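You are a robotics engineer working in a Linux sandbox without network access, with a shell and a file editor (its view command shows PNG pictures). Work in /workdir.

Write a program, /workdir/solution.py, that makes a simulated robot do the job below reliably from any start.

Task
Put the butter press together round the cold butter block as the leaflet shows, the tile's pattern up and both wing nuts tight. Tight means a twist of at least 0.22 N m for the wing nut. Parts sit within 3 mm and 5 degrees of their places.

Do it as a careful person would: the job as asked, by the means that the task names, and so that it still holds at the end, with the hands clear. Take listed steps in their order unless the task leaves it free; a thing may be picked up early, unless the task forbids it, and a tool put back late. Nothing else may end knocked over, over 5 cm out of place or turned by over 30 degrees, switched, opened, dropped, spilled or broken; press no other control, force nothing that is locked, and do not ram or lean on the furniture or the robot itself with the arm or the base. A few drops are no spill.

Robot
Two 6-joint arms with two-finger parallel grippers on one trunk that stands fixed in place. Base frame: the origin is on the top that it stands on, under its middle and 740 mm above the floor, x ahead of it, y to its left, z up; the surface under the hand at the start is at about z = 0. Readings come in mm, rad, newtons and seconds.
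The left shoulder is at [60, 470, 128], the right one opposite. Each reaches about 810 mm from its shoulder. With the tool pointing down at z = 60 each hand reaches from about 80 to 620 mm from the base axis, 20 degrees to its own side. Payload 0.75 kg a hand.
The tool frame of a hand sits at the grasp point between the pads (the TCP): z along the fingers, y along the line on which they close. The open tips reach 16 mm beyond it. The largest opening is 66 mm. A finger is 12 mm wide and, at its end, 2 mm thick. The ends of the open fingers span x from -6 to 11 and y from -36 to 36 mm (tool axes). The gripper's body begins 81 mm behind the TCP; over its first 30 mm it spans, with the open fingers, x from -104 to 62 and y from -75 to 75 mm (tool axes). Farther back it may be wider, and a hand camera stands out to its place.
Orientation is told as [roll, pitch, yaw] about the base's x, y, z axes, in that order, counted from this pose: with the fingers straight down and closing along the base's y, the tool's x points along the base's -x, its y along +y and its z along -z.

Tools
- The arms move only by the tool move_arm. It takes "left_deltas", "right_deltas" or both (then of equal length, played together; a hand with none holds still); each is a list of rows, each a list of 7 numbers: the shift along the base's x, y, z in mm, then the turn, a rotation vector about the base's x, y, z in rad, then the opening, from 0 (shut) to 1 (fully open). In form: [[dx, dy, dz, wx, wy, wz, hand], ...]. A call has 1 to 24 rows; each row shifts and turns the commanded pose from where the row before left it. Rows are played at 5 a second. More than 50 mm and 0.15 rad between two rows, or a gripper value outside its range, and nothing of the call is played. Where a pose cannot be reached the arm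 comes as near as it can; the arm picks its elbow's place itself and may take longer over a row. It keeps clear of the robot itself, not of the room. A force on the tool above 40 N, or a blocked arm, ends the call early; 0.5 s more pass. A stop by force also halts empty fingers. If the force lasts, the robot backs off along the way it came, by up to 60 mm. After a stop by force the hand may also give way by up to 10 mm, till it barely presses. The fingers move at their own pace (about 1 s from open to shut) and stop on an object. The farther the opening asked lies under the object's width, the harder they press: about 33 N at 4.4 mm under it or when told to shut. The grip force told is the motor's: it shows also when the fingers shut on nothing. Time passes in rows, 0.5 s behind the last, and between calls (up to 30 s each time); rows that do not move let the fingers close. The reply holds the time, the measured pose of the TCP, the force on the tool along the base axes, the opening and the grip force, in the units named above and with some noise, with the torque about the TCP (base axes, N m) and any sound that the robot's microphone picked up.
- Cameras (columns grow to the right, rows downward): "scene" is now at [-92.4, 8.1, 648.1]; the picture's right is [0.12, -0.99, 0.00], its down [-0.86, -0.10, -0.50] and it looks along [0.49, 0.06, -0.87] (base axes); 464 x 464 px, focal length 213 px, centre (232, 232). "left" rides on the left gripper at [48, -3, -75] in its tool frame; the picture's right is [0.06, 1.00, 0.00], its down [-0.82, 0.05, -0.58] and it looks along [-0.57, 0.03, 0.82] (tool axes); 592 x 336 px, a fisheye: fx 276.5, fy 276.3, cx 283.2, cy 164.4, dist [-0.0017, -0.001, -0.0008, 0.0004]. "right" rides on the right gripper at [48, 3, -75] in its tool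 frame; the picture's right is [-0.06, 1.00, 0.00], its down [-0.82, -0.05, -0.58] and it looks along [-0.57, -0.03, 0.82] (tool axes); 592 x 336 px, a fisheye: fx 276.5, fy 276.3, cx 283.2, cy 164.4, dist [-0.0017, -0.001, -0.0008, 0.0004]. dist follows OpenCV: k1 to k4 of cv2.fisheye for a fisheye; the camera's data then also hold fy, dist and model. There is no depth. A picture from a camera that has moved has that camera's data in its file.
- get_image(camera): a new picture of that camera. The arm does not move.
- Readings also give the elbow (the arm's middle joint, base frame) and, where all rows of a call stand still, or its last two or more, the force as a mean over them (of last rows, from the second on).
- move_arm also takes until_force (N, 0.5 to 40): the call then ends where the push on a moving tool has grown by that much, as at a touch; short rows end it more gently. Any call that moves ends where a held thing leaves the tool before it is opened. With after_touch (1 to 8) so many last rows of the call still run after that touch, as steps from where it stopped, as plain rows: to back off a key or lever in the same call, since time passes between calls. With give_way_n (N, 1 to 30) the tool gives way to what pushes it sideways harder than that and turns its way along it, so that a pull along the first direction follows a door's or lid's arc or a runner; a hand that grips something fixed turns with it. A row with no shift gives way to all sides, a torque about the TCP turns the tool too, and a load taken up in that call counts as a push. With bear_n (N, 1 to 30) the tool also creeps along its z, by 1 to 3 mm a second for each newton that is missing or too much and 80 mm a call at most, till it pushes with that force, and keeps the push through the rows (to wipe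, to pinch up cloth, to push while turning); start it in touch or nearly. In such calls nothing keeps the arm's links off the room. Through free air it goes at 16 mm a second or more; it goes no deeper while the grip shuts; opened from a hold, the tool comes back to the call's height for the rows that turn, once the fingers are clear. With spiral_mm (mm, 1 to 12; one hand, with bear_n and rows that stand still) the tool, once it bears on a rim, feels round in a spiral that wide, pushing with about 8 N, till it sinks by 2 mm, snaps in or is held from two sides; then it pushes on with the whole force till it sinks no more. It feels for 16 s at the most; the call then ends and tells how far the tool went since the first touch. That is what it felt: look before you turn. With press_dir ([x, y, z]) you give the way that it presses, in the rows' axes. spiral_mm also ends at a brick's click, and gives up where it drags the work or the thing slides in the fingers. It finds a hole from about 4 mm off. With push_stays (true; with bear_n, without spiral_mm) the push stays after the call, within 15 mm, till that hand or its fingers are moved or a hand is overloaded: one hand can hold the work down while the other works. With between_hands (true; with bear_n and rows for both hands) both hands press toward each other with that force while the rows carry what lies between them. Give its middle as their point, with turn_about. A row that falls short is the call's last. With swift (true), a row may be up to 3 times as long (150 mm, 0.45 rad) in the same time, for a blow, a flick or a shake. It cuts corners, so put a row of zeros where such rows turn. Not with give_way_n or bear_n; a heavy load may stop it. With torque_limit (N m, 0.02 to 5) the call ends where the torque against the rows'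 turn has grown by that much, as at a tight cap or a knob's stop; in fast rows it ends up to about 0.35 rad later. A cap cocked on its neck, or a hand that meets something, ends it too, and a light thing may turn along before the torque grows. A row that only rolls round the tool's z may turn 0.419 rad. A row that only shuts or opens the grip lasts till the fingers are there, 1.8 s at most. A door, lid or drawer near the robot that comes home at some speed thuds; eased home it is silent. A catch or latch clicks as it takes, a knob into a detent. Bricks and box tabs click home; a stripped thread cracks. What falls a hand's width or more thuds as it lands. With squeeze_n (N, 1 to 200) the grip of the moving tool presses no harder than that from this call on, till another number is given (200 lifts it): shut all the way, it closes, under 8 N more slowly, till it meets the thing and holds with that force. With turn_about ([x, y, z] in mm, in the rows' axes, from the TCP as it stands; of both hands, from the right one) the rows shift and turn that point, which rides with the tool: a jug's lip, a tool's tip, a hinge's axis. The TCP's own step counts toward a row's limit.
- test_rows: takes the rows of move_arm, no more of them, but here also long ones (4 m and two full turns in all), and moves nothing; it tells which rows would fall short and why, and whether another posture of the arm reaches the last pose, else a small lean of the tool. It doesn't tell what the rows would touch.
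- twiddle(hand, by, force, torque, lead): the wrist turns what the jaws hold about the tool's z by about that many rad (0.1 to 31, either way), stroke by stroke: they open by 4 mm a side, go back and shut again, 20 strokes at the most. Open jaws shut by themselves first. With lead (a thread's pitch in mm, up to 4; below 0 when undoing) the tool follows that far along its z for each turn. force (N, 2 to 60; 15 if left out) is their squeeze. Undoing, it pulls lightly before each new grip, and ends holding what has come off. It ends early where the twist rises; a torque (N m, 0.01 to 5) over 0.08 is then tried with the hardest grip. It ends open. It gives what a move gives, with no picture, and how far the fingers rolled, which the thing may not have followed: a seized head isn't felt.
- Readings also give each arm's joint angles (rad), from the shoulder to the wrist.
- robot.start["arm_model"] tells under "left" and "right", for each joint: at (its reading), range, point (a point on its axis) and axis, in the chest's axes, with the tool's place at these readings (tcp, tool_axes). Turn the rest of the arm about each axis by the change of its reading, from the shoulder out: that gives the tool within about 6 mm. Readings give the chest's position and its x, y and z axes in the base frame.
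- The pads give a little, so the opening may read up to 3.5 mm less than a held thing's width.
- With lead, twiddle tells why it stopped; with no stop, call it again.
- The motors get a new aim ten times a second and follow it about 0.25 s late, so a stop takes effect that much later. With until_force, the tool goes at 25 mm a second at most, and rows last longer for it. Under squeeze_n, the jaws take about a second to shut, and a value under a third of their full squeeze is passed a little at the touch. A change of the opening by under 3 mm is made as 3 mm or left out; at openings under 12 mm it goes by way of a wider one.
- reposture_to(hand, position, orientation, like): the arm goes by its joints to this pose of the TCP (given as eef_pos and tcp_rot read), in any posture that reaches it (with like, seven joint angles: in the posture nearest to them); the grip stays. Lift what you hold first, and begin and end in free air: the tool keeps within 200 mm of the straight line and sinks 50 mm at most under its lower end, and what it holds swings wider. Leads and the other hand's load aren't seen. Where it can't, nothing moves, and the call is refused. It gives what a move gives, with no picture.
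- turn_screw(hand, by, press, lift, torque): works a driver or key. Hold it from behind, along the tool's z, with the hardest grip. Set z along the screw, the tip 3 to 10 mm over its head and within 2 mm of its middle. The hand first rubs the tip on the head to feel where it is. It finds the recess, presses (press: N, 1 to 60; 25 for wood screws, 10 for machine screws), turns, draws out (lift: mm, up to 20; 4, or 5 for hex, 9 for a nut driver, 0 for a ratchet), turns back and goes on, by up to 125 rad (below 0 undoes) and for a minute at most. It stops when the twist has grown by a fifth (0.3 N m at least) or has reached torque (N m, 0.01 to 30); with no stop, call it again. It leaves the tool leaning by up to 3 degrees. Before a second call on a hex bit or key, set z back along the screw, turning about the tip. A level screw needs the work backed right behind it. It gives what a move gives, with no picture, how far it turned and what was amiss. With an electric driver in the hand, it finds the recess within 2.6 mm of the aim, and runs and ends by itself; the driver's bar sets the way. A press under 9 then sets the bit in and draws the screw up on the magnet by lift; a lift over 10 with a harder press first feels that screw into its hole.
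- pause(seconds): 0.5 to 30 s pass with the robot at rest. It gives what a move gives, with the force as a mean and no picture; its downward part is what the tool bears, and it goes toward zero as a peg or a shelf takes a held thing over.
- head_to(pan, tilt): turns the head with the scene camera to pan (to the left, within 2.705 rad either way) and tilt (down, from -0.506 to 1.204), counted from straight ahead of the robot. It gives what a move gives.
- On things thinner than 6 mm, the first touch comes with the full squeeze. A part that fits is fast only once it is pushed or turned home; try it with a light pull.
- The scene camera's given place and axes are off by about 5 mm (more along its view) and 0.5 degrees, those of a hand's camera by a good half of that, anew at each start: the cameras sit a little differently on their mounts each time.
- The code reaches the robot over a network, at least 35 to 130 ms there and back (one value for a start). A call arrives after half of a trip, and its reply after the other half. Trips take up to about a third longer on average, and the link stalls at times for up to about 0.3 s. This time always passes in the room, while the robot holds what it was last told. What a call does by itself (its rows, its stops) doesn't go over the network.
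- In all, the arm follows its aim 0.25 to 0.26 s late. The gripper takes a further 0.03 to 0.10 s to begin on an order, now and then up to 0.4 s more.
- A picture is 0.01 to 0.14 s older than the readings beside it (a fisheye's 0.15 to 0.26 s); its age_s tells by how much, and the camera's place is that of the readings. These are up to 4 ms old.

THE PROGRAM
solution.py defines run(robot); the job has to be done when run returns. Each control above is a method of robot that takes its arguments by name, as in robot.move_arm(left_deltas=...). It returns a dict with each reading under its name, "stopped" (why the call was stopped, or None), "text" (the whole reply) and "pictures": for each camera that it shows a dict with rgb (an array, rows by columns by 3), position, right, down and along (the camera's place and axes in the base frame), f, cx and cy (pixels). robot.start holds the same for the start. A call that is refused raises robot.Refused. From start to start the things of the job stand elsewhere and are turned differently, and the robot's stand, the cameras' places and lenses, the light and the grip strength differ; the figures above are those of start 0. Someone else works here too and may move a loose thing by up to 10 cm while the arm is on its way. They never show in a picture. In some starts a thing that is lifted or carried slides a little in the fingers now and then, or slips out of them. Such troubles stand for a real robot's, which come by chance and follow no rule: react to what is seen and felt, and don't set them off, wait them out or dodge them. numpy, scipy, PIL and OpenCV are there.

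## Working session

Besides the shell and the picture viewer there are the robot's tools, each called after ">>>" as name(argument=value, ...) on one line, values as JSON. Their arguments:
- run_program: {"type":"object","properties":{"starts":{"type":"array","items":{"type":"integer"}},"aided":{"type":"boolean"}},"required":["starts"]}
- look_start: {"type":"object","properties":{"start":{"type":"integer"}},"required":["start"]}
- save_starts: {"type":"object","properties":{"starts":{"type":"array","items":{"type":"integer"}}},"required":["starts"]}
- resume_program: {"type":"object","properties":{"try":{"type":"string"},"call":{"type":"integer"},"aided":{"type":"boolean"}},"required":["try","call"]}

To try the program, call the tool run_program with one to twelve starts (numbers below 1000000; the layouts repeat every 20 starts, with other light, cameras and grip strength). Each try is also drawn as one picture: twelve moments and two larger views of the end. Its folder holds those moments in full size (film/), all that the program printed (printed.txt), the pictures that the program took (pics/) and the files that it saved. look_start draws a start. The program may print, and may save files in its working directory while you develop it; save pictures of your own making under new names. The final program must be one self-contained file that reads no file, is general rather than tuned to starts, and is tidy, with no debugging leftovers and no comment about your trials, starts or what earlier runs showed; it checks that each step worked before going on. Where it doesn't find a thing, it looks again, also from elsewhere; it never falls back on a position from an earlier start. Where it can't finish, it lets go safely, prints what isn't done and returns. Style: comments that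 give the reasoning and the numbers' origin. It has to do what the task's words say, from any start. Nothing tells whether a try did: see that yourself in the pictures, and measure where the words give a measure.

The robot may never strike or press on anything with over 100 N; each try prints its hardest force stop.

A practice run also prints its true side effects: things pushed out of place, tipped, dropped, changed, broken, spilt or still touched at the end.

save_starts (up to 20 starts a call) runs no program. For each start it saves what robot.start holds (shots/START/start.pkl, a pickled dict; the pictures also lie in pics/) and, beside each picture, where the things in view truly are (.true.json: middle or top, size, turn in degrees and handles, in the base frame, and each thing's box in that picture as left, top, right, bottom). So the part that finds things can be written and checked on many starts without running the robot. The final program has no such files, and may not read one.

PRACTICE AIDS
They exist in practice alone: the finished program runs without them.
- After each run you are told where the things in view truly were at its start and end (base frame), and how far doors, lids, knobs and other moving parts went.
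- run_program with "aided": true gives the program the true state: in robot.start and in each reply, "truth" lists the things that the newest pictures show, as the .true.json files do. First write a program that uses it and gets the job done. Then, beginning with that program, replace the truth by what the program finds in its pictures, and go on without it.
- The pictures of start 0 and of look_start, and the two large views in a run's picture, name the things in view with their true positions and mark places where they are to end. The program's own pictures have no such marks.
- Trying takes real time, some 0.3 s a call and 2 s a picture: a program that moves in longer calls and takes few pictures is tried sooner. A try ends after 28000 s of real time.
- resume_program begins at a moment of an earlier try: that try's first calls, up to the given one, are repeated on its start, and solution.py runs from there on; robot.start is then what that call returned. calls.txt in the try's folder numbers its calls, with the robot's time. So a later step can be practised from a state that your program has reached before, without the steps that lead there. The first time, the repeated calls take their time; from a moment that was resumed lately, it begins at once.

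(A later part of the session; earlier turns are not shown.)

```bash
cd /workdir; cat dev/p3_parts.py; cat dev/p2_vision.py
```

```text
from p2_vision import *  # DEV

# ---------------------------------------------------------------------------
# The parts. Sizes in mm, measured in the hand cameras' pictures. Each part's
# origin is under its middle, with x along its length and z up.
# ---------------------------------------------------------------------------

BOTH = (-1, 1)
MAT_TOP, BASE_TOP, FLOOR, ROD_TOP = 8.0, 30.0, 22.0, 136.5
# A nut slides down a rod's bare end to the thread, and is screwed to the collar.
THREAD_TOP, COLLAR_TOP, PITCH = 125.5, 118.0, 1.25
ROD_X, SLOT_Y, NOTCH_X, HOLE_X, HOLE_Y = 100.0, 34.0, 56.0, 28.0, 48.0


def box(half_x, half_y, low, high, x=0.0, y=0.0):
    return [(x - half_x, low), (x + half_x, low), (x + half_x, high), (x - half_x, high)], y - half_y, y + half_y


BASE = Shape([box(125, 68, 3, BASE_TOP)],
             rounds=[(i * ROD_X, 0, 3.8, BASE_TOP, ROD_TOP) for i in BOTH],
             cuts=[box(49.5, 25.3, FLOOR, BASE_TOP)] + [box(78.5, 6.45, FLOOR, BASE_TOP, y=i * SLOT_Y) for i in BOTH],
             bores=[(i * HOLE_X, j * HOLE_Y, 4.8, 12, BASE_TOP) for i in BOTH for j in BOTH], spacing=4)
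# The tile's twelve printed ovals, as short tangents, fix its pose better than
# its pale outline does, and they show only while the pattern is up.
TILE = Shape([box(48.3, 24.6, 0.5, 20)], lines=[
    [(i * x + 4.1 * np.cos(a + da), j * 7.5 + 4.9 * np.sin(a + da), 20) for da in (-0.12, 0.12)]
    for i in BOTH for j in BOTH for x in (12.5, 22.5, 32.5) for a in np.arange(6) * np.pi / 3])
BUTTER = Shape([box(45.1, 23.3, 0.5, 33.3)])
LONG_BOARD = Shape([box(77.9, 6, 0, 64)], cuts=[box(6.5, 6, 36, 64, x=i * NOTCH_X) for i in BOTH])
END_BOARD = Shape([box(53.8, 6, 0, 56)], cuts=[box(6.6, 6, 0, 28.8, x=i * SLOT_Y) for i in BOTH])
PEG = Shape(rounds=[(0, 0, 4.6, 0, 18), (0, 0, 6.9, 18, 61.7)], spacing=1.5)
BAR = Shape([box(48, 26.4, 0.5, 15.7), box(117.9, 16, 15.7, 30)], bores=[(i * ROD_X, 0, 4.8, 15.7, 30) for i in BOTH])
COLLAR = Shape(rounds=[(0, 0, 13, 0, 12)], bores=[(0, 0, 4.5, 0, 12)], spacing=1.5)
WING = np.array([(7, 2.6), (16.6, 5.3), (22, 13.4), (21, 24), (14, 25), (7, 13)])
NUT = Shape([(WING, -1.5, 1.5), (WING[::-1] * (-1, 1), -1.5, 1.5)], rounds=[(0, 0, 8.6, 0, 12)],
            bores=[(0, 0, 4.2, 0, 12)], spacing=1.5)
MAT = Shape([box(130, 140, 0, MAT_TOP)], spacing=6)
# The leaflet is an A3 card that leans back by 30 degrees. It is known by its
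# sides and by its dark plan of the press; its origin is under its foot.
CARD = apply(turn(y=0.53), [(0, y, z) for y in range(-210, 211, 15) for z in range(0, 316, 15)])
LEAFLET = Shape(spacing=5, lines=apply(turn(y=0.53), [[(0, i * 210, 30), (0, i * 210, 200)] for i in BOTH]
                                       + [[(0, y, 16), (0, y, 86)] for y in (-61, -189)]
                                       + [[(0, -61, z), (0, -189, z)] for z in (16, 86)]))

# A finger in the tool's axes, with y counted outward from its pad: the tip's
# near and far corner, and points far up the outer and the inner edge.
FINGER = np.array([[8.82, 0.34, 17.4], [-0.98, -0.11, 16.2], [18.38, 23.88, -32.6], [-20.82, 5.53, -37.39]])


def finger(points, side, width):
    return (np.asarray(points, float) + (0, width / 2, 0)) * (1, side, 1)


def finger_edges(width):
    lines = []
    for side in BOTH:
        near, far, outer, inner = finger(FINGER, side, width)
        for a, b, first, last in ((near, outer, 0.04, 0.88), (near, far, 0.12, 0.88), (far, inner, 0.04, 1)):
            lines.append((a + first * (b - a), a + last * (b - a)))
    return Shape(lines=lines, spacing=1.5)


def mask_fingers(picture, tool, width):
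    """Takes the fingers out of a picture's free part: the blade, and the boss
    and carrier behind it, which fill the picture's lower corners."""
    blade = [*FINGER, (-30, 9, -62), (-30, 40, -66), (20, 4, -48)]
    boss = [(25.5, 0, -42), (25.5, 29, -42), (25.5, 29, -56), (25.5, 0, -56), (20, 29, -36), (20, 0, -36),
            (-5, 4, -66), (0, 70, -68), (20, 50, -62)]
    for side in BOTH:
        for corners in (blade, boss):
            corners = finger(corners, side, width)
            along = corners[:, None] + np.linspace(0, 1, 5)[:, None, None, None] * (corners - corners[:, None])
            picture.free = picture.cover(apply(tool, along.reshape(-1, 3)))


# The tips' corners, and the corners of the gripper's body and of its camera.
TIP_CORNERS = [(x, 2, 17) for x in (-1, 9)]
BODY_CORNERS = np.array([(x, side * y, z) for side in BOTH for x, y, z in (
    (-104, 30, -81), (-104, 30, -111), (-30, 75, -81), (30, 75, -81), (65, 25, -63), (65, 25, -111))])


def gripper_depth(points, opening):
    """How deep points (tool axes) lie in the room that the gripper takes up,
    the gap between its fingers included. Below zero they lie outside."""
    x, y, back = points[:, 0], np.abs(points[:, 1]), 17 - points[:, 2]
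    fingers = [back, 110 - back, x + 1 + 0.37 * back, 9 + 0.3 * back - x, opening / 2 + 2 + 0.46 * back - y]
    body = [back - 90, 230 - back, x + 104, 65 - x, 75 - y]
    return np.maximum(np.min(fingers, 0), np.min(body, 0))


def tips(x=0, y=0, z=0, yaw=0, lean=0):
    """The tool's pose with the middle of its fingertips at a point."""
    return shift(x, y, z) @ pointing_down(yaw, lean) @ shift(x=-4, z=-17)


@dataclass(eq=False)
class Kind:
    """A kind of part, and how it is found, taken and put in."""
    name: str
    shape: Shape
    side: str               # the hand on whose side it is laid out
    seats: list             # its places, counted from the base
    grip: np.ndarray        # the tool's pose on it for putting it in
    width: float            # its width there
    opening: float          # the fingers' opening on the way to it
    entry: float            # how far over its seat it first meets the press
    hover: float            # how far over its seat it is clear of everything
    loose: float = 2.5      # how far over its seat it may be let go
    foot: float = 0.0       # the height on it that first meets the press
    lean: tuple = (0.02, 0.03)  # how it leans outward, along x and y, to go in
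    aside: tuple = (0, 0)   # how far outward it is held meanwhile
    symmetry: int = 2       # in how many turns about z it looks the same
    turns: int = 2          # in how many turns about z it may go in
    squeeze: float = 200    # the most that it may be squeezed with, in N
    own_eye: bool = False   # whether the hand that holds it sees it well
    tint: tuple = ANY_TINT
    plain: float = 0.6      # the score of a fit at which it counts as seen
    rests: tuple = ()       # other ways to lie, each with the regrips it needs
    steady: float = 0.1     # how far off such a way it may be set down
    pinches: tuple = ()     # pairs of points at which it can be turned over
    room: float = 14        # by how much the fingers open beyond them

    def __post_init__(self):
        self.rests = [(np.eye(4), 0), *self.rests]
        self.ups = np.array([[*(rest @ spin)[2, :3], regrips] for rest, regrips in self.rests for spin in ring(self.symmetry)])

    def alike(self, rest):
        """In how many turns about the vertical it looks the same at a rest."""
        return self.symmetry if abs(rest[2, 2]) > 0.99 else 1

    def unrest(self, ups):
        """For directions (part axes) that are to point up: 10 for each regrip
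        that would be left to do, and up to 4 for being set down askew."""
        askew = np.arccos(np.clip(ups @ self.ups[:, :3].T, -1, 1)) / self.steady
        return np.min(10 * self.ups[:, 3] + 4 * askew + 40 * (askew > 1), -1)


def across(half, *places):
    """Pinches across y at some (x, z)."""
    return [[(x, -half, z), (x, half, z)] for x, z in places]


def all_round(radius, z):
    return [apply(spin, across(radius, (0, z))[0]) for spin in ring(12, np.pi)]


def ears(inner, outer, z):
    """Pinches between a board's notches and its ends."""
    return [[(i * inner, 0, z), (i * outer, 0, z)] for i in BOTH]


QUARTER = np.pi / 2
ON_END, ON_SIDE = turn(y=QUARTER), turn(x=QUARTER)
# In the leaflet's order. The grips on the tile and the butter lean so that
# the gripper's body passes the rods. The butter breaks under a full grip. The
# pegs are held so that the fingers' narrower side faces the boards.
KINDS = [
    Kind("pattern tile", TILE, "right", [shift(z=FLOOR)], tips(z=10.5, lean=0.19), 50, 66, entry=8, hover=13,
         own_eye=True, plain=0.55, rests=[(ON_END, 1), (ON_SIDE, 2), (turn(y=np.pi), 2)], steady=0.13,
         pinches=across(24.6, (-36, 10), (36, 10)) + [[(x, 0, 0), (x, 0, 20)] for x in (-30, 30)]),
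    Kind("butter", BUTTER, "right", [shift(z=42)], tips(z=14, lean=0.1), 48, 66, entry=0, hover=6, lean=(0, 0),
         squeeze=8, tint=((-0.025, 0.08), (0.035, 1.0)), plain=0.35, rests=[(ON_END, 1), (ON_SIDE, 2)], steady=0.2,
         pinches=across(23.3, (-25, 17), (25, 17)) + [[(x, 0, 0), (x, 0, 33)] for x in (-20, 20)]),
    Kind("long board", LONG_BOARD, "left", [shift(0, i * SLOT_Y, FLOOR) for i in BOTH], tips(z=54), 12, 30,
         entry=8, hover=60, lean=(0.015, 0.06), aside=(-1, 1.5),
         rests=[(ON_SIDE, 1)], pinches=ears(62.5, 77.9, 52), room=7),
    Kind("end board", END_BOARD, "left", [shift(i * NOTCH_X, 0, BASE_TOP) @ turn(z=QUARTER) for i in BOTH],
         tips(z=45), 12, 30, entry=56, hover=61, loose=22, lean=(0.06, 0.015),
         rests=[(ON_SIDE, 1)], pinches=ears(40.6, 53.8, 12), room=7),
    Kind("peg", PEG, "left", [shift(i * HOLE_X, j * HOLE_Y, 12) @ turn(z=j * QUARTER) for j in BOTH for i in BOTH],
         tips(x=2.5, z=38), 14, 30, entry=18, hover=79, loose=11, lean=(0.05, 0.06), aside=(-1, 1.5), symmetry=24,
         turns=1, tint=((0.2, 1.0), (-1.0, 1.0)), plain=0.5, rests=[(ON_SIDE, 1)], pinches=all_round(6.9, 45)),
    Kind("plunger bar", BAR, "right", [shift(z=76)], tips(z=18.5), 32, 54,
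         entry=45, hover=50, loose=7, foot=15.7, lean=(0.01, 0.06)),
    Kind("collar", COLLAR, "right", [shift(i * ROD_X, 0, 106) for i in BOTH], tips(z=2), 26, 42,
         entry=30.5, hover=35.5, loose=22, lean=(0.001, 0.08), symmetry=24, turns=12, own_eye=True,
         tint=((-0.02, 0.06), (-0.05, 0.06)), plain=0.5, rests=[(turn(x=0.55), 1), (ON_SIDE, 1)], steady=0.5,
         pinches=all_round(13, 6)),
    Kind("wing nut", NUT, "right", [shift(i * ROD_X, 0, THREAD_TOP) for i in BOTH], turn(z=QUARTER) @ tips(x=-4, z=1), 44, 58,
         entry=11, hover=16, loose=4.5, lean=(0.001, 0.02), turns=12, own_eye=True,
         tint=((-0.02, 0.2), (0.13, 1.0)), plain=0.5, steady=0.55,
         rests=[(ON_SIDE @ turn(z=roll), 1) for roll in (0, 0.35, -0.35)] + [(turn(x=2.05), 1)],
         pinches=[[(-22, 0, 17), (22, 0, 17)], [(0, 0, 0), (0, 0, 12)]]),
]


@dataclass(eq=False)
class Part:
    """A part's pose counts from the robot while it is loose, and from the base
    once it is put in."""
    kind: Kind
    place: np.ndarray

    @property
    def middle(self):
        return apply(self.place, self.kind.shape.middle)

    @property
    def points(self):
        return apply(self.place, self.kind.shape.points)
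from p1_arm import *  # DEV

# ---------------------------------------------------------------------------
# Shapes, and fitting their edges to a picture
# ---------------------------------------------------------------------------


class Shape:
    """A solid of plates (a convex outline in x and z, counterclockwise, and its
    two faces' y) and upright cylinders (x, y, radius, z0, z1), less cuts and
    bores of the same kinds, with points strewn along its edges."""

    def __init__(self, plates=(), rounds=(), cuts=(), bores=(), lines=(), spacing=3.0):
        self.rounds = np.reshape([*rounds, *bores], (-1, 5)).astype(float)
        self.signs = np.repeat([1, -1, 1, -1], [len(plates), len(cuts), len(rounds), len(bores)])
        self.flanks, self.spacing = rounds, spacing
        faces, seams = [], []
        for outline, *sides in (*plates, *cuts):
            near, far = (np.insert(np.array(outline, float), 1, y, axis=1) for y in sides)
            along = np.roll(near, -1, axis=0) - near
            out = np.cross((0, 1, 0), along) / np.linalg.norm(along, axis=1, keepdims=True)
            planes = np.r_[np.c_[out, np.sum(out * near, 1)], [(0, -1, 0, -sides[0]), (0, 1, 0, sides[1])]]
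            faces.append(np.resize(planes, (8, 4)))
            for i in range(len(near)):
                seams += [(near[i], near[i] + along[i], out[i], planes[-2, :3]),
                          (far[i], far[i] + along[i], out[i], planes[-1, :3]), (near[i], far[i], out[i], out[i - 1])]
        self.faces = np.reshape(faces, (-1, 8, 4))
        points, ways = [], []
        for a, b, first, second in seams:
            on, way = self.strew(a, b)
            keep = self.is_edge(on, first, second)
            points.append(on[keep]), ways.append(way[keep])
        for x, y, radius, *levels in self.rounds:
            angle = np.linspace(0, 2 * np.pi, max(16, int(2 * np.pi * radius / spacing)), False)
            out = np.c_[np.cos(angle), np.sin(angle), 0 * angle]
            for z in levels:
                on = radius * out + (x, y, z)
                keep = self.is_edge(on, out, np.eye(3)[2])
                points.append(on[keep]), ways.append(np.cross(out, (0, 0, 1))[keep])
        for ends in lines:
            on, way = self.strew(*np.array(ends, float))
            points.append(on), ways.append(way)
        self.points, self.ways = np.vstack(points), np.vstack(ways)
        self.middle, self.half = (self.points.min(0) + self.points.max(0)) / 2, np.ptp(self.points, axis=0) / 2

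    def strew(self, a, b):
        length = np.linalg.norm(b - a)
        count = max(2, int(length / self.spacing))
        share = (np.arange(count)[:, None] + 0.5) / count
        return a + share * (b - a), np.tile((b - a) / length, (count, 1))

    def across_faces(self, vectors):
        return np.tensordot(vectors, self.faces[..., :3], (1, 2))

    def holds(self, points):
        p = points[:, None]
        in_plate = np.all(self.across_faces(points) < self.faces[..., 3], axis=2)
        x, y, radius, low, high = self.rounds.T
        in_round = (np.hypot(p[..., 0] - x, p[..., 1] - y) < radius) & (p[..., 2] > low) & (p[..., 2] < high)
        return np.c_[in_plate, in_round] @ self.signs > 0

    def is_edge(self, points, a, b):
        """Of the four quarters round a true edge, one or three are solid."""
        return sum(self.holds(points + 0.1 * (i * a + j * b)) * 1 for i in (-1, 1) for j in (-1, 1)) % 2 == 1

    def hides(self, points, eye):
        """Whether the line of sight to each point runs through the solid."""
        p, ray = points[:, None], (eye - points + 1e-6)[:, None]
        outward = self.across_faces(ray[:, 0])
        cross = (self.faces[..., 3] - self.across_faces(points)) / outward
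        enter, leave = np.where(outward < 0, cross, 0).max(2), np.where(outward > 0, cross, 1).min(2)
        off, flat = p[..., :2] - self.rounds[:, :2], ray[..., :2]
        square = np.sum(flat * flat, 2)
        middle = -np.sum(off * flat, 2) / square
        half = np.sqrt(np.maximum(middle ** 2 - (np.sum(off * off, 2) - self.rounds[:, 2] ** 2) / square, 0))
        a, b = (self.rounds[:, 3] - p[..., 2]) / ray[..., 2], (self.rounds[:, 4] - p[..., 2]) / ray[..., 2]
        enter = np.c_[enter, np.maximum(middle - half, np.minimum(a, b))]
        leave = np.c_[leave, np.minimum(middle + half, np.maximum(a, b))]
        inside = np.maximum(np.minimum(leave, 1) - np.maximum(enter, 0), 0) @ self.signs
        return inside * np.linalg.norm(ray[:, 0], axis=1) > 0.3

    def edges(self, eye):
        """The edge points that an eye sees, and the way the edge runs at each."""
        points, ways = [self.points], [self.ways]
        for x, y, radius, low, high in self.flanks:
            toward = np.arctan2(eye[1] - y, eye[0] - x)
            aside = np.arccos(min(1, radius / (np.hypot(eye[0] - x, eye[1] - y) + 1e-6)))
            for angle in (toward - aside, toward + aside):
                foot = np.array([x + radius * np.cos(angle), y + radius * np.sin(angle), 0])
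                on, way = self.strew(foot + (0, 0, low), foot + (0, 0, high))
                points.append(on), ways.append(way)
        points, ways = np.vstack(points), np.vstack(ways)
        seen = ~self.hides(points, eye)
        return points[seen], ways[seen]


def sample(image, pixels, how=cv2.INTER_LINEAR):
    """The image's values at an array of pixel places (a by b by 2)."""
    return cv2.remap(image, pixels.astype(np.float32), None, how)


# A fit's pose; the share of the edges in view that agree with it; the share
# of the edges that are in view; and what it tells, as an information matrix.
Fit = namedtuple("Fit", "place score share told")
# A tint is a range of red less green and one of green less blue, both as
# shares of the sum of the three.
ANY_TINT = (-1.0, 1.0), (-1.0, 1.0)


class Picture:
    """A hand camera's picture, and where the camera was."""

    def __init__(self, data, camera=np.eye(4)):
        self.data, self.camera, self.rgb = data, camera, data["rgb"]
        self.focal = np.array([data["f"], data["fy"]])
        self.centre = np.array([data["cx"], data["cy"]])
        self.dist = data["dist"]
        # The lens leaves the corners black, beyond about 1.06 rad from the axis.
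        self.free = np.zeros(self.rgb.shape[:2], np.uint8)
        cv2.circle(self.free, tuple(map(int, self.centre)), int(1.06 * data["f"]), 1, -1)
        self.free[:3] = self.free[-3:] = self.free[:, :3] = self.free[:, -3:] = 0
        # Shapes, with their poses, that may stand in front of what is looked for.
        self.others = []

    def project(self, points):
        """Pixels of points, by OpenCV's fisheye model."""
        points = apply(inv(self.camera), points)
        radius = np.hypot(points[..., 0], points[..., 1]) + 1e-9
        angle = np.arctan2(radius, points[..., 2])
        k, square = self.dist, np.minimum(angle * angle, 1.7)
        bent = angle * (1 + square * (k[0] + square * (k[1] + square * (k[2] + square * k[3]))))
        return points[..., :2] * (bent / radius)[..., None] * self.focal + self.centre

    def cover(self, points, margin=3):
        """The free part of the picture, less the outline round these points."""
        hull = cv2.convexHull(np.rint(self.project(points)).astype(np.int32))
        free = cv2.fillConvexPoly(self.free.copy(), hull, 0)
        return cv2.polylines(free, [hull], True, 0, 2 * margin)

    def outline(self, shape, place):
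        """A shape's edge points in free view, their pixels and normals, and
        their share of all that face the camera."""
        points, ways = shape.edges((inv(place) @ self.camera)[:3, 3])
        pixels = self.project(apply(place, points))
        along = self.project(apply(place, points + 0.1 * ways)) - pixels
        along /= np.linalg.norm(along, axis=1, keepdims=True) + 1e-12
        seen = sample(self.free, pixels[None], cv2.INTER_NEAREST)[0] > 0
        for other, where in self.others:
            seen[seen] = ~other.hides(apply(inv(where) @ place, points[seen]), (inv(where) @ self.camera)[:3, 3])
        return points[seen], pixels[seen], along[seen] @ [[0, 1], [-1, 0]], seen.mean()

    def near(self, tint):
        """1 within 3 px of a tint, else 0."""
        red, green, blue = cv2.GaussianBlur(np.float32(self.rgb), (0, 0), 1).transpose(2, 0, 1)
        chroma = np.dstack([red - green, green - blue]) / (red + green + blue + 30)[..., None]
        return cv2.dilate(cv2.inRange(chroma, *zip(*tint)), np.ones((7, 7))) / np.float32(255)

    @lru_cache(maxsize=12)
    def slopes(self, blur=0):
        """The slopes of the three colours to the right and downward. They
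        count against the brightness round them, so that shade hides no edge."""
        if blur:
            return [cv2.GaussianBlur(image, (0, 0), blur) for image in self.slopes()]
        rgb = np.float32(self.rgb)
        smooth = cv2.GaussianBlur(rgb, (0, 0), 0.7)
        gain = 20 / (cv2.GaussianBlur(rgb @ np.full(3, 1 / 3, np.float32), (0, 0), 6)[..., None] + 40)
        return [cv2.Sobel(smooth, -1, 1, 0) * gain, cv2.Sobel(smooth, -1, 0, 1) * gain]

    def match(self, pixels, normals, reach):
        """For each edge point, how far along its normal the picture has an
        edge (a near and strong one is preferred), how clear that is, and on
        which side it is brighter."""
        steps = np.arange(-2 * reach - 1, 2 * reach + 1.1, 0.5)
        across = pixels[:, None] + steps[:, None] * normals[:, None]
        along = normals[:, None] @ [[0, 1], [-1, 0]]
        slope_across = sum(sample(image, across + offset * along, cv2.INTER_CUBIC) * normals[:, axis, None, None]
                           for offset in (-1, 0, 1) for axis, image in enumerate(self.slopes()))
        strength = np.linalg.norm(slope_across, axis=2) / 3
        before, here, after = strength[:, :-2], strength[:, 1:-1], strength[:, 2:]
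        merit = ((here > before) & (here >= after)) * here / (here + 10) * np.exp(-0.5 * (steps[1:-1] / reach) ** 2)
        best = np.arange(len(pixels)), merit.argmax(1)
        before, here, after, found = before[best], here[best], after[best], merit[best] > 0
        offset = steps[best[1] + 1] + found * 0.25 * (before - after) / np.minimum(before - 2 * here + after, -1e-6)
        bright_side = slope_across[best[0], best[1] + 1].sum(1) / (27 ** 0.5 * here + 1e-6)
        return offset, found * here ** 2 / (here ** 2 + 25), bright_side


def fit(pictures, shape, guess, doubt, start=None, farthest=2.5):
    """The pose near a guess at which a shape's edges lie on the pictures'.
    `doubt` is the guess's spread: three turns and three shifts, along the
    shape's axes and about its middle."""
    # A seventh unknown is how far bright faces spill over their edges, in px.
    place, prior = guess if start is None else start, np.diag(1 / np.square([*doubt, 0.25]))
    middle = shift(*shape.middle)
    for reach in (*np.geomspace(farthest, 1, int(2 * farthest) + 1), 1):
        rows, shares = [], []
        for picture in pictures:
            points, pixels, normals, share = picture.outline(shape, place)
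            shares.append(share)
            if len(points) >= 12:
                offset, clear, bright_side = picture.match(pixels, normals, reach)
                moved = picture.project(apply(place, points[:, None] + 0.01 * np.eye(3)))
                pull = np.einsum("nij,nj->ni", moved - pixels[:, None], normals) / 0.01
                # Neighbouring points err alike, so all count as 60 of 0.4 px.
                worth = np.full(len(points), min(1, 60 / len(points)) / 0.4 ** 2)
                rows.append(np.c_[offset, clear, worth, np.cross(points - shape.middle, pull), pull, -bright_side])
        if not rows:
            return Fit(guess, 0.0, 0.0, np.zeros((6, 6)))
        (offset, clear, worth), jacobian = np.vstack(rows)[:, :3].T, np.vstack(rows)[:, 3:]
        step, away = np.zeros(7), np.r_[six(inv(guess @ middle) @ place @ middle), 0]
        for _ in range(3):
            weight = worth * clear / (1 + (2 * (offset - jacobian @ step) / reach) ** 2)
            told = jacobian.T @ (weight[:, None] * jacobian)
            step = np.linalg.solve(told + prior, jacobian.T @ (weight * offset) - prior @ away)
        place = place @ middle @ nudge(step[:6]) @ inv(middle)
    return Fit(place, float(np.mean(clear * np.exp(-(offset - jacobian @ step) ** 2))), max(shares), told[:6, :6])


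def lattice(pictures, shape, guess, doubt, size=20000, tries=4):
    """Tries a lattice of poses out to twice the doubt. Returns the best few
    that differ, as (merit, pose), and the lattice's pitch in px."""
    views = []
    for picture in pictures:
        points, pixels, normals, _ = picture.outline(shape, guess)
        if len(points) >= 12:
            every = slice(None, None, len(points) * len(pictures) // 120 + 1)
            views.append((picture, points[every] - shape.middle, pixels[every], normals[every]))
    if not views:
        return [(0.0, guess)], 1.5
    middle = guess @ shift(*shape.middle)
    # How the points move across their edges with each of the six freedoms;
    # the lattice runs along the mixes of these that move them most.
    moves = np.vstack([np.transpose([np.sum((picture.project(apply(middle @ nudge(step), points)) - pixels) * normals, 1)
                                     for step in 0.01 * np.diag(doubt)]) / 0.01
                       for picture, points, pixels, normals in views])
    _, sizes, mixes = np.linalg.svd(moves / np.sqrt(len(moves)), full_matrices=False)
    pitch = 1.5
    while np.prod(2 * np.rint(2 * sizes / pitch) + 1) > size:
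        pitch *= 1.05
    grid = np.meshgrid(*[np.arange(-n, n + 1) * 2 / (n + 0.5) for n in np.rint(2 * sizes / pitch)])
    steps = np.stack(grid, -1).reshape(-1, 6) @ mixes * doubt
    spun = Rotation.from_rotvec(steps[:, :3]).as_matrix()
    merit = 0
    for picture, points, _, normals in views:
        where = picture.project(apply(middle, points @ spun.transpose(0, 2, 1) + steps[:, None, 3:]))
        strength = np.linalg.norm(sum(sample(image, where) * normals[:, axis, None]
                                      for axis, image in enumerate(picture.slopes(round(2 * pitch) / 4))), axis=2)
        free = sample(picture.free, where, cv2.INTER_NEAREST)
        merit = merit + np.where(free, strength / (strength + 12 / pitch), 0.2).sum(1) / len(moves)
    found = []
    for _ in range(min(tries, len(merit))):
        best = merit.argmax()
        found.append((merit[best], middle @ nudge(steps[best]) @ shift(*-shape.middle)))
        merit[np.abs((steps - steps[best]) / doubt @ moves.T).mean(1) < 2.0] = 0
    return found, pitch


def search(pictures, shape, guess, doubt, tries=4, size=20000):
    """As fit, for a guess too rough for it."""
    starts, pitch = lattice(pictures, shape, guess, doubt, size, tries)
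    return best_of(fit(pictures, shape, guess, doubt, start, pitch + 1) for _, start in starts)


def best_of(fits):
    return max(fits, key=lambda found: found.score)


def orient(pictures, shape, middle, turns, doubt, tries=5):
    """As search, for a thing that may lie in any of several ways."""
    starts = [(*found[0], pitch) for found, pitch in (
        lattice(pictures, shape, shift(*middle) @ way @ shift(*-shape.middle), doubt, 1500, 1) for way in turns)]
    starts.sort(key=lambda start: -start[0])
    return best_of(search(pictures, shape, place, np.multiply(doubt, [1, 1, 1, 0.5, 0.5, 0.5]), 2, 3000)
                   for _, place, _ in starts[:tries])


def edge_maps(pictures, grid, tint):
    """How clear an edge of each of eight directions, beside a tint, is at each
    point of a grid in the room. In the mean over the pictures, only edges that
    really lie at the grid's height stay sharp."""
    total, count = np.zeros((8, *grid.shape[:2]), np.float32), np.zeros(grid.shape[:2], np.float32)
    for picture in pictures:
        pixels = picture.project(grid).astype(np.float32)
        steep = picture.camera[2, 3] - grid[..., 2] > 0.65 * np.linalg.norm(grid[..., :2] - picture.camera[:2, 3], axis=2)
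        free = steep & (sample(picture.free, pixels, cv2.INTER_NEAREST) > 0)
        # The picture's slopes, turned from its own axes to the grid's.
        slopes = [sample(image, pixels)[free] for image in picture.slopes()]
        ways = [np.gradient(pixels, axis=axis)[free] for axis in (0, 1)]
        scale = np.sqrt(np.sum(np.square(ways), (0, 2)) / 2)[:, None] + 1e-6
        gx, gy = ((slopes[0] * way[:, :1] + slopes[1] * way[:, 1:]) / scale for way in ways)
        xx, xy, yy = np.sum([gx * gx, gx * gy, gy * gy], 2) * sample(picture.near(tint), pixels)[free]
        for i, angle in enumerate(np.arange(8) * np.pi / 8):
            along = np.maximum((xx - yy) * np.cos(2 * angle) + 2 * xy * np.sin(2 * angle), 0) / (xx + yy + 60)
            total[i][free] += along * along
        count += free
    return (total + 0.02) / (count + 0.3)


def scan(pictures, shape, attitude, ground, count, turns=2, tint=ANY_TINT):
    """The likeliest poses of a shape on a grid of ground points, by the
    outline that it has from above. Returns (merit, pose) pairs."""
    cell = ground[1, 0, 0] - ground[0, 0, 0]
    attitude = shift(*-apply(attitude, shape.middle) * (1, 1, 0) - (0, 0, apply(attitude, shape.points)[:, 2].min())) @ attitude
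    points, ways = shape.edges(apply(inv(attitude), (0, 0, 5000)))
    points, ways = apply(attitude, points), ways @ attitude[:3, :3].T
    level = np.percentile(points[:, 2], 75)
    keep = np.flatnonzero((np.abs(points[:, 2] - level) < 6) & (np.abs(ways[:, 2]) < 0.5))
    keep = keep[::len(keep) // 70 + 1]
    reach = int(np.linalg.norm(points[keep, :2], axis=1).max() / cell) + 2
    maps = [np.pad(cv2.GaussianBlur(cv2.dilate(image, np.ones((2, 2))), (0, 0), 0.6), reach)
            for image in edge_maps(pictures, ground + (0, 0, level), tint)]
    rows, columns = ground.shape[:2]
    yaws = np.linspace(0, 2 * np.pi / turns, int(4 * reach / turns) + 1, False)
    best, best_yaw = np.zeros((2, rows, columns), np.float32)
    for yaw in yaws:
        cells = np.rint(apply(turn(z=yaw), points[keep])[:, :2] / cell).astype(int) + reach
        bins = np.rint((np.arctan2(ways[keep, 1], ways[keep, 0]) + yaw) * 8 / np.pi + 4).astype(int) % 8
        merit = sum(maps[i][row:row + rows, column:column + columns] for i, (row, column) in zip(bins, cells)) / len(keep)
        best_yaw[merit > best], best = yaw, np.maximum(merit, best)
    found = []
    for _ in range(count):
        row, column = np.unravel_index(best.argmax(), best.shape)
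        found.append((best[row, column], shift(*ground[row, column]) @ turn(z=best_yaw[row, column]) @ attitude))
        cv2.circle(best, (int(column), int(row)), int(20 / cell), 0, -1)
    return found
```

```bash
cd /workdir; for s in 40 41 45; do echo "== $s"; cut -c1-170 runs/037_start$s/out.txt; done
```

```text
== 40
base right 5
base left 6
leaflet 0.86 [ -3.4   0.4  -1.3 549.2  27.4   0.3] base [   0.     0.  1582.   357.3   41.9    0.2] [ -3.   5.  -7. -24.  20.  -8.] [-17.   4.  -2.  13. -35. -35.]
 found plunger bar 0.79 [ 372. -293.   23.] 0.0 T[-1,-4,-0|z23 y-89 t0]
 found pattern tile 0.77 [ 235. -377.   19.] 0.03 T[-2,-2,1|z18 y179 t0]
 found butter 0.69 [ 215. -220.   23.] 0.09 T[0,-2,-0|z23 y11 t7]
 found wing nut 0.68 [ 552. -341.    8.] 1.59 T[-2,-5,-1|z9 y-126 t90]
 found wing nut 0.67 [ 503. -419.   15.] 1.6 T[-2,-5,-2|z17 y-12 t90]
 found collar 0.83 [ 301. -178.   11.] 0.02 T[-1,-4,-3|z14 y2 t0]
 found collar 0.78 [ 480. -262.   14.] 0.04 T[-1,-5,-0|z14 y-133 t0]
 found long board 0.79 [299. 394.  39.] 0.0 T[6,-3,-1|z40 y-105 t0]
 found long board 0.74 [244. 409.  40.] 0.0 T[7,-2,-0|z40 y-105 t0]
 found end board 0.75 [349. 282.  36.] 0.01 T[4,-4,-0|z36 y-105 t0]
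 found end board 0.72 [372. 407.  35.] 0.0 T[7,-4,-1|z36 y-105 t0]
 found peg 0.76 [426. 314.  37.] 0.01 T[7,-4,-2|z39 y75 t0]
 found peg 0.76 [444. 384.  38.] 0.03 T[6,-4,-1|z39 y75 t0]
 found peg 0.72 [454. 418.  38.] 0.03 T[7,-4,-1|z39 y75 t0]
 found peg 0.71 [435. 349.  37.] 0.02 T[7,-4,-2|z39 y75 t0]
slide 1443.21 -> 5.59 0.0 [   0.    0. -300.  220.   20.    0.]
 plan 5.33 16 left 0.39
 at grip [-0.1 -1.5 -2.4 -0.4  0.   0.2] [-0.8  0.4  6.8]
 dragged [-50.6   3.2   7.9  -2.5  -0.9   5.8] [-22.92 -14.36  17.    -0.  ] [ 7.1  2.6 -3.6] 59.0
  base left 0.8 [   8.5   -0.9 -221.2   -6.8    3.1    0.8]
 base now [   2.9   11.3 2628.2  228.3   15.2    0.8] [([228.0, 18.0, 68.0], -29.0)]
slide 25.05 -> 5.59 0.0 [   0.    0. -300.  220.   20.    0.]
 plan 1.0 3 left 0.39
 at grip [-7.5  1.1  4.1  0.1  0.1 -0.4] [-1.2  2.7  7.1]
 dragged [-9.5  9.5 14.7 -0.9 -4.6  2. ] [-9.33 -2.64  8.84  0.02] [ 3.1  1.9 -4.2] 57.9
  base left 0.82 [   5.8   -0.3 -158.9   -4.9    1.2    0.5]
 base now [   1.6    7.9 2697.4  226.5   21.6    0.5] [([225.0, 24.0, 68.0], -25.0)]
slide 19.79 -> 5.59 0.0 [   0.    0. -300.  220.   20.    0.]
 plan 0.67 2 left 0.39
 at grip [ 1.9 -4.6  3.8 -0.5 -0.4 -0.2] [-0.9 -0.4  8.5]
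 dragged [-27.7  -2.9  19.9  -0.6  -4.1   2. ] [-8.34 -9.48 12.24  0.02] [ 1.2  8.7 -2.6] 57.5
  base left 0.82 [   5.5   -1.6 -147.8   -3.9    1.3    0.6]
 base now [   3.3    7.2 2713.8  225.1   21.5    0.6] [([224.0, 24.0, 68.0], -24.0)]
slide 16.95 -> 5.59 0.0 [   0.    0. -300.  220.   20.    0.]
 plan 0.67 2 left 0.39
 at grip [ 4.4 -0.9 -0.9  0.7 -0.1 -0.2] [-1.4  0.   8.5]
 dragged [-35.1  -4.3  20.5  -0.5  -4.1   1.9] [-7.6  -9.37 12.32  0.03] [ 1.1 10.5 -2.3] 57.5
 base now [  -1.8    3.  2724.   220.1   23.2    0.8] [([224.0, 24.0, 68.0], -23.0)]
== pattern tile [0. 0.] call 116 t 203.7
 seen 0.75 [ 1. -0. -1.] slope 0.01 T[-1,-2,-1|z18 y179 t0]
 grips 0.2 inf 0 False
 near 0.92 [0.02 0.12 0.34]
 shut 48.6 [-4.   0.4 -2.3  0.3 -0.1 -0.6] [1.6 0.7 1.8]
  base right 0.82 [ 1.2  1.3  2.8  5.4  0.6 -0.6]
 held 0.91 [-1.6 -1.3 -0.4 -0.2 -0.1  0.5]
 hover [ 27.1 -18.5   1.4  -1.2  -0.   14.8]
 press [ 27.  -18.6   1.8  -0.5   0.3   8.9] [0.3 1.2 2.6]
   6.3 0.7
 -> [  3.8 -11.9  10.    0.1   0.4   0.2]
 held 0.91 [ -3.9   6.8 -13.3   0.1  -0.1   0.1]
 sits 0.95 [-4.5 -1.6 -1.   0.1  0.3  0.2] T[1,-2,-0|z32 y-23 t0]
== butter [0. 0.] call 147 t 264.4
  base left 0.82 [ 2.3  1.5  9.9  5.4  1.5 -1.6]
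 seen 0.72 [-1.  0. -1.] slope 0.11 T[-1,-2,-1|z23 y11 t7]
 grips 0.53 inf 0 False
 near 0.92 [0.04 0.53 0.36]
 shut 45.4 [ 5.3 -2.8  0.9 -1.   0.7 -0.1] [1.4 1.1 2.5]
 held 0.67 [ 0.6 -7.7 -9.1  0.2  0.1  0.7]
 hover [-0.5 -0.2 -0.2  0.3 -0.3  7.2]
 press [-1.5 -0.3  0.1  0.2 -0.4  1.8] [0.1 2.3 2.6]
  
 -> [-1.5 -0.3  0.1  0.4 -0.5  1.5]
 held 0.69 [-1.1  7.1 -3.3 -0.3  0.3  0.3]
 sits 0.7 [-13.4   1.6  -2.5  -0.4   1.1   1.8] T[3,-2,1|z59 y157 t0]
TRUE tile(0,-0,32,t0) bloc(-1,-2,59,t0)
done
== 41
base right 5
base left 6
leaflet 0.87 [ -1.1  -0.6 -47.8 486.6  -4.7  -0. ] base [   0.     0.  1565.8  341.5   42.4   -0.3] [ 25.   9.  -7. -81.  19.  32.] [ -5.   6. -10.  -5.   7.  14.]
 found plunger bar 0.67 [ 317. -276.   24.] 0.01 T[-3,-4,1|z23 y-90 t0]
 found pattern tile 0.76 [ 184. -331.   19.] 0.03 T[-3,-4,1|z18 y-122 t0]
 found butter 0.77 [ 165. -150.   23.] 0.33 T[-2,-4,-0|z23 y72 t15]
 found wing nut 0.71 [ 387. -403.   17.] 1.72 T[-4,-4,0|z17 y-141 t90]
 found wing nut 0.66 [ 415. -114.    9.] 1.66 T[-3,-5,-0|z9 y47 t90]
 found collar 0.8 [ 420. -352.   13.] 0.01 T[-4,-4,-1|z14 y-94 t0]
 found collar 0.79 [ 462. -359.   11.] 0.52 T[-4,-4,0|z11 y-94 t30]
 found long board 0.76 [260. 378.  40.] 0.0 T[0,-3,-0|z40 y-96 t0]
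 found long board 0.74 [202. 384.  40.] 0.01 T[0,-3,0|z40 y-96 t0]
 found end board 0.77 [329. 403.  36.] 0.01 T[0,-3,-0|z36 y-96 t0]
 found end board 0.7 [328. 276.  36.] 0.01 T[0,-4,-0|z36 y-96 t0]
 found peg 0.75 [409. 427.  39.] 0.02 T[2,-4,-0|z39 y84 t0]
 found peg 0.75 [405. 392.  38.] 0.02 T[1,-3,-1|z39 y84 t0]
 found peg 0.73 [401. 356.  37.] 0.02 T[1,-3,-2|z39 y84 t0]
 found peg 0.7 [398. 320.  37.] 0.01 T[1,-3,-2|z39 y84 t0]
slide 1271.33 -> 5.61 0.0 [   0.    0. -300.  220.   20.    0.]
 plan 6.09 17 left 0.39
 at grip [ 0.2 -1.8 -1.6 -0.6  0.3 -0.2] [0.1 0.5 8. ]
  ! 67 stopped in row 2 (left hand): the held thing left the tool; the commanded pose is now the measured one 8.4
Trouble: stopped in row 2 (left hand): the held thing left the tool; the commanded pose is now the measured one.
slide 68.56 -> 5.61 0.0 [   0.    0. -300.  220.   20.    0.]
 plan 1.67 5 left 0.39
 at grip [ 1.2 -0.9 -6.1 -1.1  1.1 -0.1] [-0.3  0.8  8.4]
 dragged [-47.8 -11.5  12.2   0.4  -2.7   0.3] [-11.12 -15.65  13.68  -0.01] [-0.2 16.2 -2.8] 59.5
  base left 0.84 [   0.4    1.2 -224.6   -6.6    2.4   -0.9]
 base now [  -1.6    0.8 2629.4  226.1   18.5   -0.9] [([229.0, 21.0, 68.0], -29.0)]
slide 25.36 -> 5.61 0.0 [   0.    0. -300.  220.   20.    0.]
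 plan 1.0 3 left 0.39
 at grip [-2.3 -3.1 -1.5 -0.8 -0.1  0.2] [ 0.6 -0.6  6.8]
 dragged [-29.8 -10.5  10.4   0.8  -2.5   0.8] [-4.56 -9.12  8.92  0.03] [ 0.2 10.8 -2. ] 58.6
  base left 0.84 [   1.4    1.4 -190.9   -5.6    2.1   -1. ]
 base now [  -1.5    2.2 2661.2  224.7   19.1   -1. ] [([227.0, 22.0, 68.0], -27.0)]
slide 20.21 -> 5.61 0.0 [   0.    0. -300.  220.   20.    0.]
 plan 1.0 3 left 0.39
 at grip [ 0.6 -1.7 -1.6  0.8  1.  -0.3] [-0.9 -0.2  7.3]
 dragged [-31.8  -6.1  11.7   0.9  -2.3   0.2] [-2.92 -7.89 10.16  0.03] [-0.7  9.9 -2.3] 58.2
  base left 0.84 [   0.1    1.3 -179.7   -5.3    2.2   -0.6]
 base now [  -1.7    0.4 2673.8  224.3   18.9   -0.6] [([227.0, 22.0, 68.0], -26.0)]
slide 17.96 -> 5.61 0.0 [   0.    0. -300.  220.   20.    0.]
 plan 1.0 3 left 0.39
 at grip [-0.7  3.4 -1.1 -0.5 -0.1  0.3] [-0.4 -0.1  6.6]
 dragged [-25.3  -4.8  -1.    0.7  -2.3   0.3] [ 0.09 -6.9   8.12  0.05] [-0.9  9.  -3. ] 57.9
  base left 0.84 [   0.2    1.  -161.2   -4.6    1.5   -1.1]
 base now [  -1.3    0.5 2679.4  224.    19.7   -1.1] [([227.0, 22.0, 68.0], -26.0)]
== pattern tile [0. 0.] call 143 t 258.5
 seen 0.82 [ 1.  0. -1.] slope 0.02 T[-2,-3,0|z18 y-122 t0]
 grips 0.02 inf 0 False
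 near 0.93 [0.09 0.39 0.04]
 shut 48.6 [ 1.8 -2.9 -0.9  0.2 -0.9 -1. ] [ 0.2 -1.6  3.9]
 held 0.84 [ 5.6 -3.   0.6  0.3  0.1  0.1]
 hover [-28.7  18.2   1.4   0.5   0.3  13.4]
 press [-26.7  18.5   1.8   0.3   0.4   8.9] [0.8 0.1 2. ]
   6.3 0.5
 -> [-11.8   1.4   6.6   0.6   0.    0.2]
 held 0.84 [  6.9  -7.3 -10.4  -0.1   0.1   0.3]
 sits 0.91 [ 8.9 -6.5 -2.   0.5 -0.2 -0.3] T[-4,-3,-1|z32 y154 t0]
== butter [0. 0.] call 171 t 313.9
 seen 0.67 [-0.  1. -1.] slope 0.33 T[-3,-3,-1|z23 y72 t15]
 grips 3.54 inf 0 False
 near 0.82 [-0.15 -0.65  0.83]
 shut 46.1 [-0.  -4.   0.2 -0.2  0.  -0.7] [ 0.2 -1.9  2.4]
 held 0.59 [11.  15.2 -7.2  0.1  0.3  1.1]
 hover [ 1.1  2.7 -1.4 -0.  -0.1  6. ]
 press [-5.6  0.2  0.8  0.6 -0.9  2.3] [0.3 0.3 5.2]
  
 -> [-3.8  0.3 -0.9  0.7 -0.6  1.9]
 held 0.69 [ 9.6  0.9 -3.7 -0.2  0.1 -1.3]
 sits 0.71 [33.6 -3.3 -1.1  0.2  0.3  0.3] T[-2,-4,-0|z59 y154 t0]
TRUE tile(0,0,32,t0) bloc(-1,0,59,t0)
done
== 45
base right 5
base left 8
leaflet 0.8 [  1.8  -0.1  17.1 535.4  80.1  -0.2] base [  0.    0.   71.5 348.5 123.   -0.2] [  32.   15.  -15. -105.    1.  -20.] [ 17.  -8.   6. -59. -33.  20.]
 found plunger bar 0.74 [ 347. -311.   24.] 0.0 T[2,-4,1|z23 y-85 t0]
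 found pattern tile 0.79 [ 217. -352.   16.] 0.12 T[2,-4,-0|z16 y159 t7]
 found butter 0.72 [ 175. -164.   16.] 0.06 T[3,-3,-1|z17 y-103 t0]
 found wing nut 0.69 [ 293. -142.   15.] 1.62 T[3,-4,-2|z17 y69 t90]
 found wing nut 0.66 [ 506. -361.    7.] 1.6 T[2,-4,-2|z9 y150 t90]
 found collar 0.81 [ 477. -287.   12.] 0.07 T[3,-4,-2|z14 y135 t0]
 found collar 0.76 [491. -90.  10.] 0.5 T[3,-4,-1|z11 y-111 t32]
 found long board 0.84 [265. 389.  40.] 0.01 T[5,-3,0|z40 y-89 t0]
 found long board 0.81 [323. 390.  40.] 0.01 T[5,-3,0|z40 y-89 t0]
 found end board 0.83 [403. 297.  36.] 0.0 T[5,-4,-0|z36 y-89 t0]
 found end board 0.8 [389. 423.  37.] 0.0 T[6,-4,1|z36 y-89 t0]
 found peg 0.73 [466. 348.  40.] 0.01 T[5,-4,1|z39 y91 t0]
 found peg 0.71 [465. 421.  40.] 0.03 T[6,-3,1|z39 y91 t0]
 found peg 0.69 [464. 457.  40.] 0.01 T[5,-3,1|z39 y91 t0]
 found peg 0.69 [466. 385.  40.] 0.02 T[6,-3,1|z39 y91 t0]
slide 3047.63 -> 5.59 3.83 [   0.    0. -300.  220.   20.    0.]
 plan 8.49 14 left 0.42
 at grip [-2.7  2.  -2.2 -0.5 -1.1  0.1] [-1.1  0.2  7.5]
 dragged [39.9  6.7 -4.1  0.7 -2.7  1.5] [-36.63 -20.89  17.12  -0.08] [11.1  2.7 -3.7] 55.6
  base left 0.65 [-0.9 -2.9 40.1 12.  -1.4 -1. ]
 base now [  -1.3   -2.8 -263.9  231.    12.3   -1. ] [([235.0, 13.0, 68.0], 165.0)]
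slide 14.62 -> 5.59 3.83 [   0.    0. -300.  220.   20.    0.]
== pattern tile [0. 0.] call 72 t 140.9
 seen 0.78 [1. 1. 1.] slope 0.12 T[3,-3,1|z16 y159 t7]
 grips 1.28 inf 0 False
 near 0.84 [ 0.42  1.22 -0.06]
 shut 48.6 [ 0.4  2.3 -0.3 -1.5  0.7 -2.4] [-1.1 -0.3  2. ]
  base right 0.71 [-0.8 -0.6  4.8  5.4  0.7 -0.1]
 held 0.87 [12.   6.4 -3.4 -0.2  0.2  0.2]
 hover [-24.3  17.9  -4.4   0.1   0.3  15.2]
 press [-26.3  18.1  -3.8  -0.2   1.1  10.2] [0.5 0.7 1. ]
   4.1 d3.4 4.2 3.5 3.6 3.1 3.3 2.8 2.9 2.7 4.1 2.5 2.7 2.5
 -> [ 2.6  1.8  4.  -5.5  0.3  2.4]
 held 0.81 [ 4.1 91.3 -1.4 -1.2  0.   1.6]
 sits 0.66 [ 8.2 70.   2.9  2.  -0.3  2.6] T[13,-5,-1|z36 y165 t5]
Trouble: the pattern tile is not in its place.
== pattern tile [0. 0.] call 120 t 230.4
 seen 0.77 [-10.   3.   1.] slope 0.09 T[3,-2,0|z36 y165 t5]
 grips 1.25 inf 0 False
 near 0.85 [ 0.04  0.21 -0.15]
 shut 48.6 [ 3.   0.4 -1.   2.1  0.  -0.2] [0.4 0.  0.4]
 held 0.76 [ 2.2 90.6 -3.2 -1.1 -0.   0.4]
 hover [-37.8  17.4   1.3   0.4  -2.1  13.3]
 press [-34.8  17.6   2.1  -0.   -0.6   8.3] [0.8 1.4 1.1]
   2.9 d1.9
 -> [-0.8  1.3  4.2  0.7  0.2  1.9]
 held 0.73 [ 1.9 20.7 -5.3 -0.4  0.   0. ]
  ! 148 stopped in row 4 (right hand): the held thing left the tool; the commanded pose is now the measured one 30.74
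Trouble: stopped in row 4 (right hand): the held thing left the tool; the commanded pose is now the measured one.
== pattern tile [0. 0.] call 153 t 290.6
 sits 0.93 [ 8.9 -9.8  2.   0.8 -0.4 -0.5] T[3,-2,-1|z32 y165 t0]
== butter [0. 0.] call 155 t 294.7
  base left 0.79 [ 5.1 -3.   8.2  7.   0.9 -1.6]
 seen 0.69 [1. 1. 1.] slope 0.02 T[4,-2,-0|z17 y-103 t0]
 grips 0.01 inf 0 False
 near 0.79 [-0.99 -0.46  0.55]
 shut 45.4 [-2.9 -4.  -8.2 -1.4  0.2 -0.6] [ 0.6 -0.2  1.9]
 held 0.75 [-3.  -4.9 -6.4  0.2 -0.3  1. ]
 hover [ 2.3 -2.3 -3.7  0.  -0.2  7.5]
 press [ 8.2 -2.1 -1.8  0.   0.5  3.2] [0.1 0.4 1. ]
   1.3
 -> [ 7.  -1.9 -6.2 -1.1 -0.2  1.1]
 held 0.69 [ 4.3 -2.4  0.1  0.  -0.1  0.8]
 sits 0.78 [-29.5   3.9  -7.8  -1.5  -0.6   0. ] T[3,-3,-0|z59 y165 t0]
TRUE tile(-1,1,32,t0) bloc(1,0,59,t0)
done
```

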